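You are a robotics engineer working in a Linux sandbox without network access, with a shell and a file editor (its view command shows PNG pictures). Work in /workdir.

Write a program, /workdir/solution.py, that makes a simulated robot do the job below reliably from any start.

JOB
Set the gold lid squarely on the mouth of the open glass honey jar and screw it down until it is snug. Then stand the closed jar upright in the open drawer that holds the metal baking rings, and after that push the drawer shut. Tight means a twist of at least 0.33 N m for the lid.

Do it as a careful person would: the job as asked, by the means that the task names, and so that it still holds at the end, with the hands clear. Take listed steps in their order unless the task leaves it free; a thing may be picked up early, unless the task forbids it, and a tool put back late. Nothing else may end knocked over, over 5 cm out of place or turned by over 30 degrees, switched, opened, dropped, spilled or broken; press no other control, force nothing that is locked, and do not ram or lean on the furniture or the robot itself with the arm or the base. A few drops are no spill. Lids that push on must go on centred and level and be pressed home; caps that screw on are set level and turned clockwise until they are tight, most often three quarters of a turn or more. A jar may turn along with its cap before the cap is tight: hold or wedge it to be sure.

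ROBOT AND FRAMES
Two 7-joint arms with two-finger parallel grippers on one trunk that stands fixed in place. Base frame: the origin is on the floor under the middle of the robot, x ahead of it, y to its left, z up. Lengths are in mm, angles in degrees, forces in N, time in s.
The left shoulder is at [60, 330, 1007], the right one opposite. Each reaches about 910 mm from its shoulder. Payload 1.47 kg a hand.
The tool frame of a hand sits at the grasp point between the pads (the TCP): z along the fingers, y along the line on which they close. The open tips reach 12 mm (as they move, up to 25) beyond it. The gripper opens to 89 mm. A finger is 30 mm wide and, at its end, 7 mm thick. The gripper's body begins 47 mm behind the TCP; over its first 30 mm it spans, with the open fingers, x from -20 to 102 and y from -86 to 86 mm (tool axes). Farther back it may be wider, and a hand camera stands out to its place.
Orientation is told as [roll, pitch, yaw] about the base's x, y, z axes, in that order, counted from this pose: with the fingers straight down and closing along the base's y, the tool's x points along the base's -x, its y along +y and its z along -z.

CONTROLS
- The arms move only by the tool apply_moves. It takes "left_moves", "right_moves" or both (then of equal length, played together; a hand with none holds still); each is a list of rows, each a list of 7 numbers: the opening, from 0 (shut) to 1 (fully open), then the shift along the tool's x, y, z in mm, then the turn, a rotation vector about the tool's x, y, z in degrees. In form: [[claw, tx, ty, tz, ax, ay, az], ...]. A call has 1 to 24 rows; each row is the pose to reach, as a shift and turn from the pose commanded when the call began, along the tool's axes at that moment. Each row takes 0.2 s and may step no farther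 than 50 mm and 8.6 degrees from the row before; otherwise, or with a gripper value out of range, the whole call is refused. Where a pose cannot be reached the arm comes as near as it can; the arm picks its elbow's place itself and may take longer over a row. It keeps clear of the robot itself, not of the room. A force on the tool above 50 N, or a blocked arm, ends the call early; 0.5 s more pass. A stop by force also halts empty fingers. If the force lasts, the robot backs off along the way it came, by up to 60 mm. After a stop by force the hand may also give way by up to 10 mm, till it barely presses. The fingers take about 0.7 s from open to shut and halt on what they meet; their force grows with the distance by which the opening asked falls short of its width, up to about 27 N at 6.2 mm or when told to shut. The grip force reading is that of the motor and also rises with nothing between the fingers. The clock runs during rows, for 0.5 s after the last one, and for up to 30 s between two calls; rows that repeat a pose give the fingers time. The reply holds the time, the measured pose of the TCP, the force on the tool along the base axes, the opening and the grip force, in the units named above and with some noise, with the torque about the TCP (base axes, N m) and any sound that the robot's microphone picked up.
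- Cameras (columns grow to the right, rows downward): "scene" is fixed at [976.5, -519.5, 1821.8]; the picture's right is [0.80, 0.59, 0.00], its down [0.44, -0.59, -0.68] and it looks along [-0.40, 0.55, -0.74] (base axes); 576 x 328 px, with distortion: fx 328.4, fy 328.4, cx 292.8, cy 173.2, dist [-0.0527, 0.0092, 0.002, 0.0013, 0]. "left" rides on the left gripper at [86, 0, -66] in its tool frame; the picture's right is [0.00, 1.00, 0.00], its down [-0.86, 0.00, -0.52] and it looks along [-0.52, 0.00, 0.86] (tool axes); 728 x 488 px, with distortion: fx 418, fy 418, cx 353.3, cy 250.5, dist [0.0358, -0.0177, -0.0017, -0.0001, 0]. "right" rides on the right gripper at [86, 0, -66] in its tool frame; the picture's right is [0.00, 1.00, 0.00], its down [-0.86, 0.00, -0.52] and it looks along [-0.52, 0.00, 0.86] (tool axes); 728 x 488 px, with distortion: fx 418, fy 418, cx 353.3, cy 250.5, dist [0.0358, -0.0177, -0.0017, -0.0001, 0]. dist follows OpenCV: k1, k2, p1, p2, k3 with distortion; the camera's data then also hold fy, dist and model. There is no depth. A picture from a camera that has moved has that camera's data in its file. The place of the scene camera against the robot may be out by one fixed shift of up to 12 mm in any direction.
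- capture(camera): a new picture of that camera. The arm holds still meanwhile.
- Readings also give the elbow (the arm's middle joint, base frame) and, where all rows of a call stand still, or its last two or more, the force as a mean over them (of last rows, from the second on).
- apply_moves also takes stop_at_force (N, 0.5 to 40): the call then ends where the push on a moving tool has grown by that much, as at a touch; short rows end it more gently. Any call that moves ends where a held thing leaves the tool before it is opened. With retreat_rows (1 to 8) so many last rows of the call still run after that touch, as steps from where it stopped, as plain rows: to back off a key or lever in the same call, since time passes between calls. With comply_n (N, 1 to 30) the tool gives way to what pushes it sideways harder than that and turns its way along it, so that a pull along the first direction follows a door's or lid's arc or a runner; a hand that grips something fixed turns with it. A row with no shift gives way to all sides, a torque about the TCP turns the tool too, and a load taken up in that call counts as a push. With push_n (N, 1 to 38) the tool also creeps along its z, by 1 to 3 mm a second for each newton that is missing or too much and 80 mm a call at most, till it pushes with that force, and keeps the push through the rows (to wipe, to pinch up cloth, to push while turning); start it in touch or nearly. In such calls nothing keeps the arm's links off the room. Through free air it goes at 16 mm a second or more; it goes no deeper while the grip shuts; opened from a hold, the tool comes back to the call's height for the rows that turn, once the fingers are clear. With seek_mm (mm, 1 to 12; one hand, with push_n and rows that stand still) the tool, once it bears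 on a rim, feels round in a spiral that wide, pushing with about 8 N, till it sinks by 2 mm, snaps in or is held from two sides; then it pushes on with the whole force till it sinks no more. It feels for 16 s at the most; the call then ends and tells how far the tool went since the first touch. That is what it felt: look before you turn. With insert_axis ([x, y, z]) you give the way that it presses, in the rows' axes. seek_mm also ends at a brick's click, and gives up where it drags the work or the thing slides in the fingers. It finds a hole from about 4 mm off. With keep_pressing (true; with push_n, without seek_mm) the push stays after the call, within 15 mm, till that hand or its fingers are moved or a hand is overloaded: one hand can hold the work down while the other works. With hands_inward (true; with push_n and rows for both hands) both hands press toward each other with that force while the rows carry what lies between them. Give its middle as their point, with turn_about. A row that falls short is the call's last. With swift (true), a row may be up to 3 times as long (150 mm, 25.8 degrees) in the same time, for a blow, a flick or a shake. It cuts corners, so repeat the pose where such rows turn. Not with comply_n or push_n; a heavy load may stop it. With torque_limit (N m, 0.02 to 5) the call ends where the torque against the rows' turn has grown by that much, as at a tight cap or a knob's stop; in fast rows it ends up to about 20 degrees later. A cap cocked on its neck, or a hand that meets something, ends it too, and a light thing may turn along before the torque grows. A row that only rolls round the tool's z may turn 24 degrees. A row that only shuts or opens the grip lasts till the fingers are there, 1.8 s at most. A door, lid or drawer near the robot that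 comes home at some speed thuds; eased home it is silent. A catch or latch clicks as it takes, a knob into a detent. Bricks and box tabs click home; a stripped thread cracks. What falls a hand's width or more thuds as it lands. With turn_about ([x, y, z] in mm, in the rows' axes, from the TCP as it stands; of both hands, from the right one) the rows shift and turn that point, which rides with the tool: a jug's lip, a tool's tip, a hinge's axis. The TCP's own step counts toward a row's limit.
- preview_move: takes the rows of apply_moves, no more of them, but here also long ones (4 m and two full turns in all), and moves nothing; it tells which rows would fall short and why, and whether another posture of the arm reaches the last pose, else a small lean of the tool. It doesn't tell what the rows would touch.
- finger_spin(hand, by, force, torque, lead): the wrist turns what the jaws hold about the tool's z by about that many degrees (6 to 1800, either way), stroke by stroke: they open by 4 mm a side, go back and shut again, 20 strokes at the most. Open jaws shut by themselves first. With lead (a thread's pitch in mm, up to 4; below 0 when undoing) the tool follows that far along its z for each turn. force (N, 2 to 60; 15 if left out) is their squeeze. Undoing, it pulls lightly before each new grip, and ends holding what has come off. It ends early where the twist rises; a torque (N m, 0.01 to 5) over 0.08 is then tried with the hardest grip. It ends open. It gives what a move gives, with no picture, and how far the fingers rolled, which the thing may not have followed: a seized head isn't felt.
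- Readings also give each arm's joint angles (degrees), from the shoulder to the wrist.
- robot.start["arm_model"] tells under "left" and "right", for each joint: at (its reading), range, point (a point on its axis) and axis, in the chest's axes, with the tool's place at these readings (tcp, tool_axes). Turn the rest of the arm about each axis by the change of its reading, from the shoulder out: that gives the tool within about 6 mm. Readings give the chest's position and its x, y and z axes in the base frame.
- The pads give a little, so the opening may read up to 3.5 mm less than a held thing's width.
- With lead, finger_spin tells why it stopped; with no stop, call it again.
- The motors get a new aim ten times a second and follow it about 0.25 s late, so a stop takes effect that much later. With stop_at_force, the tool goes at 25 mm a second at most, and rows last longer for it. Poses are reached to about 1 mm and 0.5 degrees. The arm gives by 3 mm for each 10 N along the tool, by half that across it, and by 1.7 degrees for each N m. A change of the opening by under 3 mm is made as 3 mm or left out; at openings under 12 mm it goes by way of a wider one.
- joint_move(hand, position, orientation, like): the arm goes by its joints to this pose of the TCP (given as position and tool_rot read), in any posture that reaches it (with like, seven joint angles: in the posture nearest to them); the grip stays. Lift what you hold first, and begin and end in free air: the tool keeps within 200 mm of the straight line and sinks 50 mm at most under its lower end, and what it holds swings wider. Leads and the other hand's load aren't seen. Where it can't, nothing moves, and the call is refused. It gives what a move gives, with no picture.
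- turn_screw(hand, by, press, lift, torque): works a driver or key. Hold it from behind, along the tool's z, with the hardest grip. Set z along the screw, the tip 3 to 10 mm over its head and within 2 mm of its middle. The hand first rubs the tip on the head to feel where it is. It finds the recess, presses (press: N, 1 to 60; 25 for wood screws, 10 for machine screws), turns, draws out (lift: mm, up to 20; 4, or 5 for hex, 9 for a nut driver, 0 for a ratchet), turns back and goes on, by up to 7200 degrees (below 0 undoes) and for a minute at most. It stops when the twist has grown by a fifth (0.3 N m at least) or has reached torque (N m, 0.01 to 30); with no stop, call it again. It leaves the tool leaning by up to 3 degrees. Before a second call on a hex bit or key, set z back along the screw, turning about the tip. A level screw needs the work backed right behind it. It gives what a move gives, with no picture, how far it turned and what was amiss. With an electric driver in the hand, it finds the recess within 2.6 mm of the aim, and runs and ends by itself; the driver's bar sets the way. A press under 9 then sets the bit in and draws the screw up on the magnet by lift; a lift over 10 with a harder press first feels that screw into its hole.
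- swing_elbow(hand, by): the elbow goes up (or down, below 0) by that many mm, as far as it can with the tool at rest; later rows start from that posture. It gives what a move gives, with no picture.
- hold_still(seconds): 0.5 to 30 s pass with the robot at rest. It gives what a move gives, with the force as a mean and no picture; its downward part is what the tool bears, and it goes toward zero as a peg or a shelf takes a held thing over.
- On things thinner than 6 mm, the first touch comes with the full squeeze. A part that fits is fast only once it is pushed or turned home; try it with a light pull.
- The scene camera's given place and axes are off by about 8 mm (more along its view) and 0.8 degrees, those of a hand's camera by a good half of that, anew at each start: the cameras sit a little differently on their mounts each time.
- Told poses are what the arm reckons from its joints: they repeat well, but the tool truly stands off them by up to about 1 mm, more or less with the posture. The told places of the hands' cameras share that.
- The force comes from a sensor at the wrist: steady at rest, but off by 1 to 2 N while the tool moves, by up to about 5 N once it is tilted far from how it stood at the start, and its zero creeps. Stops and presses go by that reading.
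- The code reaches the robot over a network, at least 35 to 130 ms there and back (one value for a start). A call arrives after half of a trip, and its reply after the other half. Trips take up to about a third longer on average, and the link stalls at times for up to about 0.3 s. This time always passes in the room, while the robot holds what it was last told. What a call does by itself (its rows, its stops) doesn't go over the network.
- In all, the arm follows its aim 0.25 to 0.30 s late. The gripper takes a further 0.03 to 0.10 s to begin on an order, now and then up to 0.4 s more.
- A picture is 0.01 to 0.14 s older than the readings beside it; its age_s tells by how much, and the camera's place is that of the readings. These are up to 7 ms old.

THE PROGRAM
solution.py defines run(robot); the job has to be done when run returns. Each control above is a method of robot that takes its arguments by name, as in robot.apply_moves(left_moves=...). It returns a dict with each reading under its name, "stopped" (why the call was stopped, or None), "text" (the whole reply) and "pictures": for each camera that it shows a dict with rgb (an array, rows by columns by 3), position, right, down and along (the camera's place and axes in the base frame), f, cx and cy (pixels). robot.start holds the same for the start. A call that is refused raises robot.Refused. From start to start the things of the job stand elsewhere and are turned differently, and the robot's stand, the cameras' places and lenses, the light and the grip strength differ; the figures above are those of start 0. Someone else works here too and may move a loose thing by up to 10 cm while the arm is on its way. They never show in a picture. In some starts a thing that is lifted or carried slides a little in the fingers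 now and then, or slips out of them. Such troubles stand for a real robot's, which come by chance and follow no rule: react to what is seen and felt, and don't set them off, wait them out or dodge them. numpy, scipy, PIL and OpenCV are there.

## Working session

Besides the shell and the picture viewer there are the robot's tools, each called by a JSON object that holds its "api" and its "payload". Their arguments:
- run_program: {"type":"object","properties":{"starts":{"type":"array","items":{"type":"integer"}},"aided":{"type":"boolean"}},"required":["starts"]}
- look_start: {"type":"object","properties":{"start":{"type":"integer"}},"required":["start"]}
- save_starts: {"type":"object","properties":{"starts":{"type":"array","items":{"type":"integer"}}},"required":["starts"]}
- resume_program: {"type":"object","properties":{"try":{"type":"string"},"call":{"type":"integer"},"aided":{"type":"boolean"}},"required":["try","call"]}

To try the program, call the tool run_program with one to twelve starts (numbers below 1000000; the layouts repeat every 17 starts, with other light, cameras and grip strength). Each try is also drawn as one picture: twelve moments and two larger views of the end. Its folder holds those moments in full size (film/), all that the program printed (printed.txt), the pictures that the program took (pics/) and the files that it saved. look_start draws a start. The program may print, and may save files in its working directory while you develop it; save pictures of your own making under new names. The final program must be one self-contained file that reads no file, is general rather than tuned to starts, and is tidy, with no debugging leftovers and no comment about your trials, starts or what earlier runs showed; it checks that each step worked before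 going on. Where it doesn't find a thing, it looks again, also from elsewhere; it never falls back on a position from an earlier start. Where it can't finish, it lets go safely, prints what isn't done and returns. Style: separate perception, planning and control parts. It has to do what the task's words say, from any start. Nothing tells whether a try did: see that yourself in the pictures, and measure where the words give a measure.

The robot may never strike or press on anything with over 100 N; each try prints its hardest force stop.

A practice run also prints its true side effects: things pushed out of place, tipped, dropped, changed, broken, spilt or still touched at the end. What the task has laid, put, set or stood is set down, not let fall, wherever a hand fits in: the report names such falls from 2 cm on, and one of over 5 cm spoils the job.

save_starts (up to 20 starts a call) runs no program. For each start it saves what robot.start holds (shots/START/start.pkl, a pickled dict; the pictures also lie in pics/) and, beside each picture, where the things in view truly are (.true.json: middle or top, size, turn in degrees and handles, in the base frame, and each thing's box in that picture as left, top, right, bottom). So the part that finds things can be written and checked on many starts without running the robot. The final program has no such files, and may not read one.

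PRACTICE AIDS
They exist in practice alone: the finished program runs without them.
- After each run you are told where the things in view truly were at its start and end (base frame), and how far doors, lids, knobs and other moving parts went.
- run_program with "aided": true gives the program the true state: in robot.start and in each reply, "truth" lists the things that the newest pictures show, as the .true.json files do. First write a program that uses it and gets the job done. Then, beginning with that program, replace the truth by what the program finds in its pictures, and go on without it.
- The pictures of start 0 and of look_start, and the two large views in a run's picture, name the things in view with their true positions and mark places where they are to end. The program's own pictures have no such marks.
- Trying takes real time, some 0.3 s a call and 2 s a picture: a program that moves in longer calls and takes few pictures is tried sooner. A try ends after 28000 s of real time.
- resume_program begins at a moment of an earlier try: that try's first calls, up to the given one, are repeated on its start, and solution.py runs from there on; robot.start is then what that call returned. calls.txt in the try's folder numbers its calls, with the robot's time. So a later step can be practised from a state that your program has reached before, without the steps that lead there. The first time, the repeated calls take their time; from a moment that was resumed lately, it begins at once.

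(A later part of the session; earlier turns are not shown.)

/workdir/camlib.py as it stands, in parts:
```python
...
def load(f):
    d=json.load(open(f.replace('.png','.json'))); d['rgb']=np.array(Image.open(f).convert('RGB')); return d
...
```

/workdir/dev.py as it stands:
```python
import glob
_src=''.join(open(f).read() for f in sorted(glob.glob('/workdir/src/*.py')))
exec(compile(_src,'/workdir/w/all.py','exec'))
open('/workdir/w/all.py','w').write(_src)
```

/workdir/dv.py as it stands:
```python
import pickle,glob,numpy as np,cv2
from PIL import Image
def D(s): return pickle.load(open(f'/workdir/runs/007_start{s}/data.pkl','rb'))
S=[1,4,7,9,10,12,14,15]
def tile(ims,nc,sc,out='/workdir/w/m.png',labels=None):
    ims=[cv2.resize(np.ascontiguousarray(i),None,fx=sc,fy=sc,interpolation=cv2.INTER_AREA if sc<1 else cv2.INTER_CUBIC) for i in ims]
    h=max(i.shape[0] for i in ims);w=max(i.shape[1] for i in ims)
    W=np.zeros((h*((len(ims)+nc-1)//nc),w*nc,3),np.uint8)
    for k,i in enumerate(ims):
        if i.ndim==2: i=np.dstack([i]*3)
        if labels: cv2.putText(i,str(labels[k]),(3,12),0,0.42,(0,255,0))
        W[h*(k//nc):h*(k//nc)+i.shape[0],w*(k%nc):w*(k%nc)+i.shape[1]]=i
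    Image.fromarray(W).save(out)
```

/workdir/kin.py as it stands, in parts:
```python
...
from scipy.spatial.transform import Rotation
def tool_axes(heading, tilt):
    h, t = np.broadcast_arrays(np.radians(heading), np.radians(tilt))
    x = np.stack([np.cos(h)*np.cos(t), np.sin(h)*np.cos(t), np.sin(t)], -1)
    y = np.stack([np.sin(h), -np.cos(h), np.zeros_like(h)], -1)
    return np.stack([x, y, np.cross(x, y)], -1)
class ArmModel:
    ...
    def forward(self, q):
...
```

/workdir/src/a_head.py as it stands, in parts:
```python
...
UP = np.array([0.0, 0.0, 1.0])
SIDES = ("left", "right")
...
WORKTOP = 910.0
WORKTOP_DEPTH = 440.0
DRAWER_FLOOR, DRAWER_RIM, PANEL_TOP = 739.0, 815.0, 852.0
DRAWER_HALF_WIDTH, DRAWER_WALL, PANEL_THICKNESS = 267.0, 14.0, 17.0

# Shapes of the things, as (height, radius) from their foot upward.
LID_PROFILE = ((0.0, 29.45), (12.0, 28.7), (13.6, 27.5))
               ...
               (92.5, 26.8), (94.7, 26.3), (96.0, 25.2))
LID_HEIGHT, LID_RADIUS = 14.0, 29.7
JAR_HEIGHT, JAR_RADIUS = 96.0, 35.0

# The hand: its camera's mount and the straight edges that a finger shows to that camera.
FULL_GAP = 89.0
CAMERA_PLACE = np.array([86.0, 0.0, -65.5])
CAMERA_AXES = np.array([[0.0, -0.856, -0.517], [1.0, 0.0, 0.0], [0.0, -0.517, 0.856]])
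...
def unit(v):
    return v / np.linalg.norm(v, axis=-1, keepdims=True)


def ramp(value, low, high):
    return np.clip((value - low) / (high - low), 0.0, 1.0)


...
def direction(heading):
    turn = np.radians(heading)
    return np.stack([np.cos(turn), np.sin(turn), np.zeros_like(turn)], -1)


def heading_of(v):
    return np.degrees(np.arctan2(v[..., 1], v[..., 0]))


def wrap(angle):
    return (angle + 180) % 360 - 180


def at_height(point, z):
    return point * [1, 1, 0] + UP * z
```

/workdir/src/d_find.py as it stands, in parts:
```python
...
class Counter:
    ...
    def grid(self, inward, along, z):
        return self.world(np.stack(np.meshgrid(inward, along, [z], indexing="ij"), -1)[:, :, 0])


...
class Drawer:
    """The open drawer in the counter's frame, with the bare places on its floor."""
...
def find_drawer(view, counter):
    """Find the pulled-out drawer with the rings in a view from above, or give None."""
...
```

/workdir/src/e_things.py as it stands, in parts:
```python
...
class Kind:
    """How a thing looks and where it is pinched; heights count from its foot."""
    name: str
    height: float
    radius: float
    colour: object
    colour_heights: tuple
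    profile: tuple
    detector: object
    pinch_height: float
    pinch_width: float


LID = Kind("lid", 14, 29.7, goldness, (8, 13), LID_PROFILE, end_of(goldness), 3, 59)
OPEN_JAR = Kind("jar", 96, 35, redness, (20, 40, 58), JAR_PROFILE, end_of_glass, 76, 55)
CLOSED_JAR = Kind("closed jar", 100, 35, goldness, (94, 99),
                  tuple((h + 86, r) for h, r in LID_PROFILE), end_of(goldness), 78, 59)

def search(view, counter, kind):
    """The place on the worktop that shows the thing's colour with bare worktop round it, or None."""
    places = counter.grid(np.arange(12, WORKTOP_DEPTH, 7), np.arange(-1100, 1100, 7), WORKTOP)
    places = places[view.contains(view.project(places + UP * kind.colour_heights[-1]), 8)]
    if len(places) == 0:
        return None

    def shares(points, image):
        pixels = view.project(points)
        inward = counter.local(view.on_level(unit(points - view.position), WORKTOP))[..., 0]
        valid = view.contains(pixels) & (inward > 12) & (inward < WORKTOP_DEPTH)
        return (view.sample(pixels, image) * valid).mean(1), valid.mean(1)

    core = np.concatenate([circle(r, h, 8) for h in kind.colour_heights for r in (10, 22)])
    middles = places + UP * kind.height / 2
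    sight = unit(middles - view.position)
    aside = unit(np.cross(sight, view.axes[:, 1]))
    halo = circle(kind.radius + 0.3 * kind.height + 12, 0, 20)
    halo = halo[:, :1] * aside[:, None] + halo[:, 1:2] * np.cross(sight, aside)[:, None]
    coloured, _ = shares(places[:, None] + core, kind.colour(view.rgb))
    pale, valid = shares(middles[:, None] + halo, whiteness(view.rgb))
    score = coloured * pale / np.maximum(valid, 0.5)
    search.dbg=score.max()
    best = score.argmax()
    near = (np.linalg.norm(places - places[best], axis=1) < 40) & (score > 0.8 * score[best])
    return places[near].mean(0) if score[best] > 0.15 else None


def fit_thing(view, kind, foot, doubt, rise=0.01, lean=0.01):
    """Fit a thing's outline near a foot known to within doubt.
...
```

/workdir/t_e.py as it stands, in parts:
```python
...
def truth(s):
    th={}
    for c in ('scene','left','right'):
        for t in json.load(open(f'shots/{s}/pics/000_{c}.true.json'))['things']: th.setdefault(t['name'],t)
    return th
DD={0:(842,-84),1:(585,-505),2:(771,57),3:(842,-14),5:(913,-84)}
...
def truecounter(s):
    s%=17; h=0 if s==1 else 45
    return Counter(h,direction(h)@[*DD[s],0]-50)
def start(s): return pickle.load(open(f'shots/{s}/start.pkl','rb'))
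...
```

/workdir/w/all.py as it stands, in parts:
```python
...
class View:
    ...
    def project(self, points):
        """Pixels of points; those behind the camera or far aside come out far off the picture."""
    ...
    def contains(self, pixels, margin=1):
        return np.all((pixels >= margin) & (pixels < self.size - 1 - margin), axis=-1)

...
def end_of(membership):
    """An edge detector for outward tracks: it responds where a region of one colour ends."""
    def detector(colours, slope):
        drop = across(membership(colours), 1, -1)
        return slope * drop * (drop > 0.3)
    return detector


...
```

```bash
cd /workdir && python3 - <<'E'
import pickle,numpy as np
np.set_printoptions(suppress=True,linewidth=200,precision=2)
st=pickle.load(open('shots/0/start.pkl','rb'))
from kin import *
for side in('left','right'):
    m=st['arm_model'][side]; print(m['range'])
    a=ArmModel(st,side); q=np.array([[0,0,0,90,0,90,0.]])
    t,R,P,A=a.forward(q); print(t,R,P,A,sep='\n')
print(st['text'][:1500]); print(st.keys())
E
grep -h -i "stop" runs/005_start13/printed.txt | cut -c1-600 | head -8; head -c 1200 runs/005_start13/calls.txt
```

```text
[[-175.0, 175.0], [-116.0, 118.0], [-175.0, 175.0], [-3.0, 181.0], [-175.0, 175.0], [-95.0, 178.0], [-175.0, 175.0]]
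[[ 531.07  330.04 1130.91]]
[[[ 1.  0.  0.]
  [ 0. -1.  0.]
  [ 0. -0. -1.]]]
[[[  60.13  329.91 1007.1 ]
  [  60.13  329.91 1007.1 ]
  [  60.15  329.95 1300.07]
  [ 112.6   329.89 1300.13]
  [ 455.1   330.03 1377.6 ]
  [ 455.1   330.03 1377.6 ]
  [ 531.09  330.03 1280.61]]]
[[[ 0.  0. -1.]
  [-0.  1.  0.]
  [ 0. -0. -1.]
  [-0.  1. -0.]
  [-1. -0. -0.]
  [-0.  1.  0.]
  [-0. -0.  1.]]]
[[-175.0, 175.0], [-116.0, 118.0], [-175.0, 175.0], [-3.0, 181.0], [-175.0, 175.0], [-95.0, 178.0], [-175.0, 175.0]]
[[ 531.35 -330.05 1130.8 ]]
[[[ 1.  0.  0.]
  [ 0. -1. -0.]
  [ 0.  0. -1.]]]
[[[  60.27 -330.09 1007.1 ]
  [  60.27 -330.09 1007.1 ]
  [  60.26 -330.05 1300.1 ]
  [ 112.79 -330.12 1300.13]
  [ 455.23 -330.04 1377.58]
  [ 455.23 -330.04 1377.58]
  [ 531.27 -330.03 1280.6 ]]]
[[[ 0.  0.  1.]
  [-0.  1.  0.]
  [ 0. -0.  1.]
  [-0.  1.  0.]
  [ 1.  0. -0.]
  [-0.  1. -0.]
  [ 0. -0. -1.]]]
clock: 0.0
left_position: [290.8, 657.4, 1185.6]
left_tool_rot: [0.0, 0.1, 0.0]
left_contact_force: [0.0, 0.0, 0.0]
left_wrist_torque: [0.0, 0.0, 0.0]
left_finger_gap: 88.9
left_grip_force: 0.1
left_joint angles: [-32.6, -11.3, -18.5, 92.0, -3.6, 98.8, 128.6]
left_elbow: [44.0, 338.9, 1304.0]
right_position: [314.4, -61.8, 1236.7]
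right_tool_rot: [0.0, 0.0, 0.0]
right_contact_force: [0.0, 0.0, 0.0]
right_wrist_torque: [0.0, 0.0, 0.0]
right_finger_gap: 88.9
right_grip_force: 0.1
right_joint angles: [38.5, -11.9, 6.3, 83.9, 1.4, 107.9, -134.8]
right_elbow: [49.0, -331.0, 1304.0]
chest position: [0.2, -0.1, 1007.1]
chest axes: [[1.0, 0.0002, 0.0], [-0.0002, 1.0, 0.0], [0.0, 0.0, 1.0]]
dict_keys(['stopped', 'text', 'clock', 'left_position', 'left_tool_rot', 'left_contact_force', 'left_wrist_torque', 'left_finger_gap', 'left_grip_force', 'left_joint angles', 'left_elbow', 'right_position', 'right_tool_rot', 'right_contact_force', 'right_wrist_torque', 'right_finger_gap', 'right_grip_force', 'right_joint angles', 'right_elbow', 'chest position', 'chest axes', 'pictures', 'arm_model'])
l touchjar t48.7 p[ 599.7  171.8 1020.1] psi78.1 tau0.1 F[ 0.4 -0.1 -0.2] T[-0.04 -0.02  0.01] gap58.9 gf27.8 q[22 17 -6 86  2 77 93] ["stopped in row 2 (left hand): the force on the tool changed by as much as was asked; the commanded pose now lies on the row's line, as far along as the tool got"]
l turn t77.0 p[ 599.5  172.  1015.1] psi25.7 tau-0.1 F[0.7 0.7 0.7] T[-0.15  0.1  -0.51] gap58.4 gf27.6 q[16 17  0 88  0 76 42] ['stopped in row 9 (left hand): the torque grew by the amount asked; the commanded pose is now the measured one']
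r hold t77.0 p[596.3 169.5 953.5] psi42.7 tau77.3 F[-0.1  0.5 -0.2] T[ 0.11 -0.13  0.54] gap69.2 gf27.2 q[ 43  42   1 108   1 -47  -1] ['stopped in row 9 (left hand): the torque grew by the amount asked; the commanded pose is now the measured one']
1 5.0 s joint_move
2 5.1 s capture
3 6.8 s apply_moves
4 6.8 s capture
5 8.5 s apply_moves
6 12.2 s joint_move
7 12.2 s capture
8 13.9 s apply_moves
9 14.0 s capture
10 18.0 s apply_moves
11 18.1 s capture
12 19.9 s apply_moves
13 20.0 s capture
14 21.6 s apply_moves
15 21.7 s capture
16 23.6 s apply_moves
17 23.7 s capture
18 26.3 s apply_moves
19 26.4 s capture
20 28.2 s apply_moves
21 30.3 s apply_moves
22 32.3 s apply_moves
23 32.4 s capture
24 33.4 s apply_moves
25 34.5 s apply_moves
26 35.5 s apply_moves
27 36.5 s apply_moves
28 38.1 s apply_moves
29 38.2 s capture
30 39.9 s apply_moves
31 40.0 s capture
32 42.0 s apply_moves
33 43.8 s apply_moves
34 44.8 s apply_moves
35 45.9 s apply_moves
36 46.9 s apply_moves
37 47.0 s capture
38 47.1 s capture
39 48.7 s apply_moves
40 48.8 s capture
41 48.9 s capture
42 51.6 s apply_moves
43 51.6 s capture
44 53.1 s apply_moves
45 53.2 s capture
46 55.9 s apply_moves
47 57.4 s apply_moves
48 60.0 s apply_moves
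49 60.1 s capture
50 61.6 s apply_moves
51 61.7 s capture
52 64.3 s apply_moves
53 66.1 s apply_moves
54 68.8 s apply_moves
55 68.8 s capture
56 70.3 s apply_moves
57 70.4 s capture
58 73.0 s apply_moves
59 74.6 s apply_moves
60 77.
```

```bash
cd /workdir && cat >> src/e_things.py <<'E'


def spot(view, counter, kind):
    """The foot of a thing that stands on the worktop, if its colour and outline agree, or None."""
    rough = search(view, counter, kind)
    if rough is None:
        return None
    foot, _, share = fit_thing(view, kind, rough, 15)
    return foot if share > kind.least_share and np.linalg.norm(foot - rough) < 28 else None
E
python3 - <<'E'
s=open('/workdir/src/e_things.py').read()
s=s.replace('''    detector: object
''','''    detector: object
    least_share: float
''').replace('end_of(goldness), 3, 59','end_of(goldness), 0.33, 3, 59').replace('end_of_glass, 76','end_of_glass, 0.2, 76').replace('end_of(goldness), 78','end_of(goldness), 0.33, 78')
s=s.replace('''    places = places[view.contains(view.project(places + UP * kind.colour_heights[-1]), 8)]
''','''    places = places[view.contains(view.project(places + UP * kind.colour_heights[-1]), 8)
                    & (np.linalg.norm(places[..., :2], axis=-1) < 1100)]
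''').replace("    search.dbg=score.max()\n","")
open('/workdir/src/e_things.py','w').write(s)
s=open('/workdir/src/d_find.py').read()
import re
s=re.sub(r"    find_drawer.dbg.*\n","",s)
open('/workdir/src/d_find.py','w').write(s)
s=open('/workdir/src/a_head.py').read()
s=s.replace("FULL_GAP = 89.0\n","").replace("LID_HEIGHT, LID_RADIUS = 14.0, 29.7\n","")
open('/workdir/src/a_head.py','w').write(s)
E
cat > src/f_plan.py <<'E'


# ------------------------------------------------------------------------------------------------
# Planning
# ------------------------------------------------------------------------------------------------

TRAVEL_HEIGHT = 1130.0
STANDOFF = 100.0
CARRY_LIFT = 22.0
HOLD_HEIGHT, HOLD_TILT, HOLD_SHORT = 44.0, 77.0, 4.0
STROKE = 70.0
LID_SUNK = 10.0


@dataclass(frozen=True)
class Pose:
    """A pose of the tool, or an array of them.

    The heading is where the camera's side faces; the tilt swings the fingers from straight down
    toward that heading.
    """
    position: np.ndarray
    heading: np.ndarray
    tilt: np.ndarray

    @property
    def axes(self):
        heading, tilt = np.broadcast_arrays(self.heading, np.radians(self.tilt))
        x = direction(heading) * np.cos(tilt)[..., None] + UP * np.sin(tilt)[..., None]
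        y = direction(heading - 90)
        return np.stack([x, y, np.cross(x, y)], -1)

    @classmethod
    def with_point(cls, tool_point, at, heading, tilt):
        """The pose that puts a point of the tool at a point of the room."""
        axes = cls(at, heading, tilt).axes
        return cls(at - (axes @ np.asarray(tool_point, float)[..., None])[..., 0], heading, tilt)

    def spread(self):
        shape = np.broadcast_shapes(self.position.shape[:-1], np.shape(self.heading), np.shape(self.tilt))
        return Pose(np.broadcast_to(self.position, shape + (3,)),
                    np.broadcast_to(self.heading, shape), np.broadcast_to(self.tilt, shape))

    def __getitem__(self, index):
        full = self.spread()
        return Pose(full.position[index], full.heading[index], full.tilt[index])

    def moved(self, shift=0.0, turn=0.0):
        return Pose(self.position + shift, self.heading + turn, self.tilt)

    def backed(self, distance=STANDOFF):
        return self.moved(-distance * self.axes[..., 2])


@dataclass(frozen=True)
class Room:
    """What the arms keep clear of, as boxes (low corner, high corner) in the counter's frame."""
    counter: Counter
    boxes: tuple = (((-7, -2000, 0), (900, 2000, WORKTOP)),
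                    ((WORKTOP_DEPTH, -2000, 0), (900, 2000, 1600)))

    def with_drawer(self, drawer):
        left, right = drawer.middle + DRAWER_HALF_WIDTH, drawer.middle - DRAWER_HALF_WIDTH
        panel = ((drawer.front - PANEL_THICKNESS, right - 20, 680), (drawer.front, left + 20, PANEL_TOP))
        return replace(self, boxes=self.boxes + (panel, ((drawer.front, right, 700), (0, left, DRAWER_RIM))))

    def with_thing(self, kind, foot):
        foot, half = self.counter.local(foot), kind.radius * np.array([1, 1, 0])
        return replace(self, boxes=self.boxes + ((foot - half, foot + half + UP * kind.height),))

    def with_balls(self, centres, radii):
        centres, half = self.counter.local(centres), 0.9 * radii[:, None]
        return replace(self, boxes=self.boxes + tuple(zip(centres - half, centres + half)))

    def clearance(self, centres, radii):
        local = self.counter.local(centres)
        gaps = [np.linalg.norm(local - np.clip(local, low, high), axis=-1) for low, high in self.boxes]
        return (np.min(gaps, 0) - radii).min(-1)


class Arm:
    """The kinematics and the bulk of one arm. Methods take many postures at once."""
    HAND_BALLS = np.array([(0, 50, -14, 11), (0, -50, -14, 11), (0, 58, -32, 15), (0, -58, -32, 15),
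                           (0, 70, -54, 16), (0, -70, -54, 16), (0, 35, -67, 20), (0, -35, -67, 20),
                           (0, 0, -67, 20), (0, 28, -98, 33), (0, -28, -98, 33), (0, 0, -135, 42),
                           (0, 0, -185, 45), (0, 0, -240, 45), (-37, 0, -95, 19), (-37, 0, -110, 19),
                           (55, 0, -72, 15), (93, 0, -80, 22)], float)

    def __init__(self, start, side):
        model = start["arm_model"][side]
        chest, frame = np.array(start["chest position"]), np.array(start["chest axes"])
        self.rest = np.array(model["at"], float)
        self.low, self.high = np.array(model["range"], float).T
        self.points = chest + np.array(model["point"]) @ frame
        self.hinges = unit(np.array(model["axis"]) @ frame)
        self.tcp = chest + np.array(model["tcp"]) @ frame
        self.tool = Rotation.from_matrix((np.array(model["tool_axes"]) @ frame).T).as_matrix()
        self.shoulder = self.points[0]
        self.length = np.linalg.norm(np.diff(self.points[[0, 3, 5]], axis=0), axis=1).sum()

    def bearing(self, position):
        return heading_of(position - self.shoulder)

    def forward(self, joints):
        """The tool's position and axes, and each joint's point and hinge."""
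        turn = np.radians(joints - self.rest)[..., None, None]
        rotation, shift = np.tile(np.eye(3), (len(joints), 1, 1)), 0.0
        points, hinges = [], []
        for j, (point, hinge) in enumerate(zip(self.points, self.hinges)):
            points.append(rotation @ point + shift)
            hinges.append(rotation @ hinge)
            k = np.cross(np.eye(3), hinge)
            rotation = rotation @ (np.eye(3) + np.sin(turn[:, j]) * k + (1 - np.cos(turn[:, j])) * (k @ k))
            shift = points[-1] - rotation @ point
        return rotation @ self.tcp + shift, rotation @ self.tool, np.stack(points, 1), np.stack(hinges, 1)

    def solve(self, poses):
        """Elbow-up joint angles for a row of poses, and by how much each pose is missed."""
        axes, bearing = poses.axes, self.bearing(poses.position)
        joints = np.tile([0.0, 20, 0, 80, 0, 60, 0], (len(bearing), 1))
        joints[:, 0] = np.sign(self.hinges[0, 2]) * bearing
        joints[:, 6] = np.sign(self.hinges[0, 2]) * -wrap(poses.heading - bearing)
        weights = np.array([1, 1, 0.2, 1, 1, 1, 1])
        for _ in range(30):
            tcp, tool, points, hinges = self.forward(joints)
            turn = Rotation.from_matrix(axes @ tool.transpose(0, 2, 1)).as_rotvec()
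            miss = np.hstack([(poses.position - tcp) / 300, turn])
            jacobian = np.concatenate([np.cross(hinges, tcp[:, None] - points) / 300, hinges], 2)
            jacobian *= weights[:, None]
            normal = jacobian.transpose(0, 2, 1) @ jacobian + 1e-3 * np.eye(6)
            step = np.degrees(jacobian @ np.linalg.solve(normal, miss[..., None]))[..., 0] * weights
            step *= 15 / np.maximum(np.abs(step).max(1, keepdims=True), 15)
            joints = np.clip(joints + step, self.low, self.high)
        return joints, 300 * np.linalg.norm(miss, axis=1)

    def balls(self, joints):
        """Centres and radii of balls that cover the hand, the forearm and the elbow."""
        tcp, tool, points, _ = self.forward(joints)
        hand = tcp[:, None] + self.HAND_BALLS[:, :3] @ tool.transpose(0, 2, 1)
        forearm = np.linspace(points[:, 5], points[:, 3], 6, axis=1)
        return np.concatenate([hand, forearm], 1), np.r_[self.HAND_BALLS[:, 3], np.linspace(48, 70, 6)]

    def gate(self, pose):
        """A pose in free air above this one, drawn toward the shoulder so that it is in reach."""
        outward = at_height(pose.position - self.shoulder, 0)
        wrist = at_height(pose.backed(247).position - self.shoulder, 0)
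        excess = np.maximum(np.linalg.norm(wrist, axis=-1, keepdims=True) - 480 - np.asarray(pose.tilt)[..., None], 0)
        height = np.maximum(pose.position[..., 2:], TRAVEL_HEIGHT)
        return replace(pose, position=at_height(pose.position, height) - excess * unit(outward))

    def strain(self, room, *poses):
        """How near the worst of these poses comes to a limit or an obstacle; infinite beyond."""
        worst = 0.0
        for pose in poses:
            pose = pose.spread()
            tried = np.linalg.norm(pose.backed(247).position - self.shoulder, axis=-1) < self.length + 80
            tried &= np.isfinite(worst)
            strain = np.full(tried.shape, np.inf)
            if tried.any():
                joints, miss = self.solve(pose[tried])
                centres, radii = self.balls(joints)
                stretch = np.linalg.norm(centres[:, len(self.HAND_BALLS)] - self.shoulder, axis=1) / self.length
                play = np.minimum(joints - self.low, self.high - joints).min(1)
                clearance = room.clearance(centres, radii)
                cost = (2 * ramp(stretch, 0.88, 0.985) + ramp(-play, -35, -6) + 2 * ramp(-clearance, -35, -4)
                        + np.abs(joints[:, [4, 6]]).sum(1) / 200)
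                strain[tried] = np.where((miss < 2) & (stretch < 0.985) & (play > 6) & (clearance > 4), cost, np.inf)
            worst = np.maximum(worst, strain)
        return worst

    def strain_of_visit(self, room, grip):
        return self.strain(room, grip, grip.backed(), self.gate(grip.backed()))


def cheapest(poses, costs):
    """The pose of least cost with that cost; (None, inf) if there is none."""
    index = np.unravel_index(np.argmin(costs), costs.shape)
    return (poses[index], costs[index]) if np.isfinite(costs[index]) else (None, np.inf)


def pinch_pose(kind, foot, heading, tilt):
    """The pose in which the fingertips' lowest corners reach down to the thing's pinch height."""
    tilt = np.asarray(tilt, float)
    on_tips = np.stack(np.broadcast_arrays(-tilt / 4, 0, 20), -1)
    height = kind.pinch_height + (15 - tilt / 4) * np.sin(np.radians(tilt))
    return Pose.with_point(on_tips, foot + UP * height[..., None], heading, tilt)


def hold_pose(foot, heading):
    return Pose(foot + UP * HOLD_HEIGHT - HOLD_SHORT * direction(heading), heading, HOLD_TILT)


def plan_look(arms, room, target, tilts, height=1240.0):
    """Choose an arm and a pose that aim a hand's camera at the target from that height."""
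    headings = room.counter.heading + np.array([0, -20, 20, -40, 40, -60, 60])[:, None]
    sight = Pose(target, headings, np.array(tilts)).axes @ CAMERA_AXES[:, 2]
    camera = target + sight * (height - target[2]) / sight[..., 2:]
    poses = Pose.with_point(CAMERA_PLACE, camera, headings, np.array(tilts))
    liking = np.abs(headings - room.counter.heading) / 20 + np.arange(len(tilts)) / 2
    options = [(side, *cheapest(poses, arm.strain(room, poses, arm.gate(poses)) + liking))
               for side, arm in arms.items()]
    side, pose, _ = min(options, key=lambda option: option[2])
    return side, pose


def plan_pinch(arm, room, kind, feet, tilt, penalties=0.0):
    """The best way to pinch a thing at any one of these feet: the pose, the foot and the cost."""
    feet = np.reshape(feet, (-1, 1, 3))
    widest = 120 if tilt == 0 else 60
    poses = pinch_pose(kind, feet, arm.bearing(feet) + np.arange(-widest, widest + 1, 15), tilt)
    costs = arm.strain_of_visit(room, poses) + np.reshape(penalties, (-1, 1))
    pose, cost = cheapest(poses, costs)
    return pose, feet[costs.min(1).argmin(), 0], cost


@dataclass(frozen=True)
class Carry:
    """How one hand takes a thing up and where it sets it down."""
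    side: str
    pick: Pose
    place: Pose
    goal: np.ndarray
    cost: float


def plan_carry(arms, room, kind, foot, goals, penalties=0.0):
    """Choose the arm, the tilt and the goal for carrying a thing, or give None."""
    carries = []
    for (side, arm), tilt in product(arms.items(), (15, 25, 35, 45)):
        pick, _, pick_cost = plan_pinch(arm, room, kind, foot, tilt)
        if pick is not None:
            place, goal, place_cost = plan_pinch(arm, room, kind, goals, tilt, penalties)
            if place is not None:
                carries.append(Carry(side, pick, place, goal, pick_cost + place_cost + abs(tilt - 25) / 30))
    return min(carries, key=lambda carry: carry.cost, default=None)


def plan_stowing(arms, room, foot, drawer):
    """Plan the carry of the closed jar to a roomy place in the drawer, clear of the counter's edge."""
    inward = room.counter.local(drawer.places)[:, 0]
    room_left = np.minimum(drawer.room, -10 - inward)
    best = np.argsort(-room_left)[:30:3]
    best = best[room_left[best] > JAR_RADIUS + 10]
    if len(best) == 0:
        return None
    return plan_carry(arms, room, CLOSED_JAR, foot, drawer.places[best], -room_left[best] / 10)


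def distance_to_hold(point, foot, heading):
    """How far a point lies from the line along which the holder reaches for the jar."""
    offset, forward = at_height(point - foot, 0), direction(heading)
    along = np.clip((offset * forward).sum(-1, keepdims=True), -350, 0)
    return np.linalg.norm(offset - along * forward, axis=-1)


@dataclass(frozen=True)
class Capping:
    """Where the jar is closed and by which hands; fetch brings it there, if it is not there yet."""
    foot: np.ndarray
    holder: str
    capper: str
    heading: float
    fetch: Carry


def plan_capping(arms, room, jar, lid, drawer):
    """Choose where to close the jar, preferably where it stands, or give None."""
    feet = room.counter.grid(np.arange(60, 200, 30), np.arange(-900, 900, 25), WORKTOP).reshape(-1, 3)
    feet = np.vstack([jar, feet])[:, None]
    distances = np.linalg.norm(feet - jar, axis=-1)
    turns = np.array([0, -15, 15])
    options = []
    for holder, capper in (SIDES, SIDES[::-1]):
        headings = arms[holder].bearing(feet) + turns
        grip = pinch_pose(LID, feet + UP * (OPEN_JAR.height - LID_SUNK), headings, 0)
        lid_room = distance_to_hold(lid, feet, headings)
        costs = (arms[holder].strain_of_visit(room, hold_pose(feet, headings))
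                 + arms[capper].strain(room, grip.backed(50), grip.moved(turn=STROKE / 2), grip.moved(turn=-STROKE / 2))
                 + np.where(lid_room > 140, 2 * ramp(-lid_room, -200, -140), np.inf)
                 + np.where(distances > 0, 3 + distances / 300, 0) + np.abs(turns) / 30
                 + min(plan_pinch(arms[capper], room, LID, lid, 0)[2], 8))
        options += [(cost.min(), index, holder, capper, heading[cost.argmin()])
                    for index, (cost, heading) in enumerate(zip(costs, headings)) if np.isfinite(cost.min())]
    for _, index, holder, capper, heading in sorted(options)[:20]:
        foot = feet[index, 0]
        fetch = plan_carry(arms, room.with_thing(LID, lid), OPEN_JAR, jar, foot) if index else None
        if (fetch or not index) and plan_stowing(arms, room, foot, drawer):
            return Capping(foot, holder, capper, heading, fetch)
    return None


def plan_lid_fetch(arms, room, lid, capping):
    """Plan to bring the lid to where the capper can pinch it with its fingers straight down."""
    goals = room.counter.grid(np.arange(60, 200, 40), np.arange(-900, 900, 40), WORKTOP).reshape(-1, 3)
    capper = arms[capping.capper]
    costs = capper.strain_of_visit(room, pinch_pose(LID, goals, capper.bearing(goals), 0))
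    costs += np.where(distance_to_hold(goals, capping.foot, capping.heading) > 180, 0, np.inf)
    costs += np.linalg.norm(goals - lid, axis=1) / 150
    best = np.argsort(costs)[:6]
    return plan_carry(arms, room, LID, lid, goals[best], costs[best])


def plan_push(arms, room, drawer):
    """Choose an arm and the pose in which its shut fingertips touch the drawer's panel."""
    offsets = np.arange(-200, 201, 50)[:, None, None]
    turns, tilts = np.array([0, -20, 20])[:, None], np.array([60, 45, 75, 35])
    contacts = room.counter.grid([drawer.front - PANEL_THICKNESS], drawer.middle + offsets.ravel(), PANEL_TOP - 25)
    poses = Pose.with_point((14, 0, 25), contacts[0, :, None, None], room.counter.heading + turns, tilts)
    inward = direction(room.counter.heading)
    liking = np.abs(offsets) / 150 + np.abs(turns) / 15 + np.abs(tilts - 60) / 40
    options = [(side, *cheapest(poses, liking + np.maximum(
        arm.strain_of_visit(room.with_drawer(drawer), poses.moved(-25 * inward)),
        arm.strain(room, poses.moved((SHUT_FRONT - drawer.front + 5) * inward)))))
        for side, arm in arms.items()]
    side, pose, _ = min(options, key=lambda option: option[2])
    return side, pose
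E
python3 - <<'E'
s=open('/workdir/src/a_head.py').read()
s=s.replace("PANEL_THICKNESS = 267.0, 14.0, 17.0\n","PANEL_THICKNESS = 267.0, 14.0, 17.0\nSHUT_FRONT = 12.0\n")
open('/workdir/src/a_head.py','w').write(s)
E
cat > t_p.py <<'E'
from t_e import *
import sys
def lidpos(s):
    T=truecounter(s); return at_height(np.array([*DD[s%17],0])+T.axes@[94,425,0],910)
def world(s):
    st=start(s); C=truecounter(s); arms={k:Arm(st,k) for k in SIDES}; u0=C.local(np.array([*DD[s],0]))[1]
    pl=C.grid(np.arange(-130,-50,10),u0+np.arange(150,210,10),739).reshape(-1,3); L=C.local(pl)
    rm=np.minimum(np.minimum(L[:,0]+174,253-(L[:,1]-u0)),L[:,1]-u0-112)
    dr=Drawer(u0,-188,pl,rm); return arms,C,dr,np.array([*truth(s)['honey jar']['centre'][:2],910.]),lidpos(s)
def P(p): return None if p is None else f'{p.position.round()} h{p.heading:.0f} t{p.tilt:.0f}'
def CC(c): return None if c is None else f'{c.side} {P(c.pick)} -> {P(c.place)} c{c.cost:.1f}'
if __name__=='__main__':
  for s in map(int,sys.argv[1:]) if sys.argv[1:] else range(17):
    arms,C,dr,jar,lid=world(s); room=Room(C).with_drawer(dr); t=time.time()
    cp=plan_capping(arms,room,jar,lid,dr); t1=time.time()-t
    print('==',s,'jar',jar,'lid',lid.round(),round(t1,1))
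    if cp is None: print('NONE'); continue
    print('  spot',cp.foot.round(),'n',C.local(cp.foot)[0].round(),cp.holder,'holds',round(cp.heading),'fetch',CC(cp.fetch))
    print('  stow',CC(plan_stowing(arms,room,cp.foot,dr)))
    q,_=arms[cp.holder].solve(hold_pose(cp.foot[None],np.array([cp.heading]))); c,r=arms[cp.holder].balls(q)
    p,_,cost=plan_pinch(arms[cp.capper],room.with_thing(OPEN_JAR,cp.foot).with_balls(c[0],r),LID,lid,0)
    sd,pp=plan_push(arms,Room(C),dr)
    print('  lid',P(p),round(cost,1),'push',sd,P(pp))
E
python3 t_p.py
```

```text
== 0 jar [646. 410. 910.] lid [608. 283. 910.] 1.6
  spot [421. 351. 910.] n 60.0 right holds 62 fetch left [ 643.  410. 1010.] h8 t25 -> [ 419.  351. 1010.] h3 t25 c0.3
  stow left [ 420.  351. 1011.] h3 t15 -> [607. -63. 840.] h-6 t15 c-5.7
  lid [608. 283. 933.] h-5 t0 0.6 push right [ 641. -285.  827.] h45 t60
== 1 jar [ 560. -130.  910.] lid [679. -80. 910.] 1.5
  spot [ 595. -300.  910.] n 60.0 left holds -50 fetch right [ 557. -131. 1010.] h22 t25 -> [ 592. -300. 1010.] h3 t25 c0.0
  stow right [ 592. -300. 1012.] h3 t25 -> [ 442. -325.  841.] h1 t25 c-5.7
  lid None inf push right [ 302. -555.  835.] h0 t45
== 2 jar [509. 298. 910.] lid [537. 424. 910.] 1.6
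  spot [616. 227. 910.] n 60.0 right holds 45 fetch left [ 506.  298. 1010.] h-4 t25 -> [ 613.  227. 1010.] h-11 t25 c0.0
  stow left [ 613.  227. 1012.] h-11 t25 -> [542.  85. 841.] h3 t25 c-5.8
  lid [537. 424. 933.] h11 t0 0.6 push right [ 570. -144.  827.] h45 t60
== 3 jar [587. 241. 910.] lid [608. 353. 910.] 1.5
  spot [421. 421. 910.] n 60.0 right holds 64 fetch left [ 584.  241. 1010.] h-10 t25 -> [ 418.  420. 1010.] h14 t25 c0.2
  stow left [ 420.  421. 1011.] h14 t15 -> [607.   7. 840.] h-0 t15 c-5.7
  lid [608. 353. 933.] h2 t0 0.6 push right [ 641. -215.  827.] h45 t60
== 4 jar [737. 238. 910.] lid [608. 283. 910.] 1.5
  spot [421. 351. 910.] n 60.0 right holds 62 fetch left [ 734.  238. 1010.] h-8 t25 -> [ 419.  351. 1010.] h3 t25 c0.3
  stow left [ 420.  351. 1011.] h3 t15 -> [607. -63. 840.] h-6 t15 c-5.7
  lid [608. 283. 933.] h-5 t0 0.6 push right [ 641. -285.  827.] h45 t60
== 5 jar [735. 380. 910.] lid [679. 283. 910.] 1.4
  spot [492. 351. 910.] n 60.0 right holds 58 fetch left [ 732.  380. 1010.] h4 t25 -> [ 489.  351. 1010.] h3 t25 c0.0
  stow left [ 489.  351. 1012.] h3 t25 -> [684. -56. 841.] h-2 t25 c-5.8
  lid [679. 283. 933.] h-4 t0 1.1 push right [ 642. -214.  827.] h45 t60
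== 6 jar [591. 286. 910.] lid [537. 353. 910.] 1.6
  spot [598. 173. 910.] n 60.0 right holds 43 fetch left [ 588.  286. 1010.] h-5 t25 -> [ 595.  174. 1010.] h-16 t25 c0.0
  stow right [ 595.  170. 1013.] h43 t35 -> [541.  12. 842.] h35 t35 c-6.0
  lid [537. 353. 933.] h3 t0 0.6 push right [ 570. -215.  827.] h45 t60
== 7 jar [712. 210. 910.] lid [537. 353. 910.] 1.5
  spot [598. 173. 910.] n 60.0 right holds 43 fetch left [ 709.  211. 1010.] h-10 t25 -> [ 595.  174. 1010.] h-16 t25 c0.0
  stow right [ 595.  170. 1013.] h43 t35 -> [541.  12. 842.] h35 t35 c-6.0
  lid [537. 353. 933.] h3 t0 0.6 push right [ 570. -215.  827.] h45 t60
== 8 jar [655. 200. 910.] lid [537. 353. 910.] 1.1
  spot [655. 200. 910.] n 119.0 right holds 42 fetch None
  stow left [ 652.  201. 1012.] h-12 t25 -> [542.  14. 841.] h-3 t25 c-5.9
  lid [537. 353. 933.] h3 t0 0.6 push right [ 570. -215.  827.] h45 t60
== 9 jar [727.  38. 910.] lid [608. 283. 910.] 1.6
  spot [421. 351. 910.] n 60.0 right holds 62 fetch right [ 722.   35. 1011.] h29 t45 -> [ 419.  345. 1011.] h62 t45 c0.7
  stow left [ 420.  351. 1011.] h3 t15 -> [607. -63. 840.] h-6 t15 c-5.7
  lid [608. 283. 933.] h-5 t0 0.6 push right [ 641. -285.  827.] h45 t60
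== 10 jar [801. 114. 910.] lid [537. 353. 910.] 1.4
  spot [598. 173. 910.] n 60.0 right holds 43 fetch left [ 795.  116. 1011.] h-16 t45 -> [ 592.  175. 1011.] h-16 t45 c0.7
  stow right [ 595.  170. 1013.] h43 t35 -> [541.  12. 842.] h35 t35 c-6.0
  lid [537. 353. 933.] h3 t0 0.6 push right [ 570. -215.  827.] h45 t60
== 11 jar [682. 253. 910.] lid [537. 353. 910.] 1.5
  spot [598. 173. 910.] n 60.0 right holds 43 fetch left [ 679.  253. 1010.] h-7 t25 -> [ 595.  174. 1010.] h-16 t25 c0.0
  stow right [ 595.  170. 1013.] h43 t35 -> [541.  12. 842.] h35 t35 c-6.0
  lid [537. 353. 933.] h3 t0 0.6 push right [ 570. -215.  827.] h45 t60
== 12 jar [755. 229. 910.] lid [537. 353. 910.] 1.4
  spot [598. 173. 910.] n 60.0 right holds 43 fetch left [ 752.  229. 1010.] h-8 t25 -> [ 595.  174. 1010.] h-16 t25 c0.0
  stow right [ 595.  170. 1013.] h43 t35 -> [541.  12. 842.] h35 t35 c-6.0
  lid [537. 353. 933.] h3 t0 0.6 push right [ 570. -215.  827.] h45 t60
== 13 jar [600. 172. 910.] lid [537. 353. 910.] 1.2
  spot [600. 172. 910.] n 61.0 right holds 43 fetch None
  stow right [ 597.  169. 1013.] h43 t35 -> [541.  12. 842.] h35 t35 c-6.0
  lid [537. 353. 933.] h3 t0 0.6 push right [ 570. -215.  827.] h45 t60
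== 14 jar [634. 132. 910.] lid [537. 353. 910.] 1.2
  spot [634. 132. 910.] n 56.0 right holds 39 fetch None
  stow right [ 631.  129. 1013.] h39 t35 -> [541.  12. 842.] h35 t35 c-6.0
  lid [537. 353. 933.] h3 t0 0.6 push right [ 570. -215.  827.] h45 t60
== 15 jar [718. 100. 910.] lid [608. 283. 910.] 1.6
  spot [421. 351. 910.] n 60.0 right holds 62 fetch left [ 715.  101. 1010.] h-19 t25 -> [ 419.  351. 1010.] h3 t25 c0.3
  stow left [ 420.  351. 1011.] h3 t15 -> [607. -63. 840.] h-6 t15 c-5.7
  lid [608. 283. 933.] h-5 t0 0.6 push right [ 641. -285.  827.] h45 t60
== 16 jar [735. 212. 910.] lid [608. 283. 910.] 1.4
  spot [421. 351. 910.] n 60.0 right holds 62 fetch left [ 732.  212. 1010.] h-10 t25 -> [ 419.  351. 1010.] h3 t25 c0.3
  stow left [ 420.  351. 1011.] h3 t15 -> [607. -63. 840.] h-6 t15 c-5.7
  lid [608. 283. 933.] h-5 t0 0.6 push right [ 641. -285.  827.] h45 t60
```

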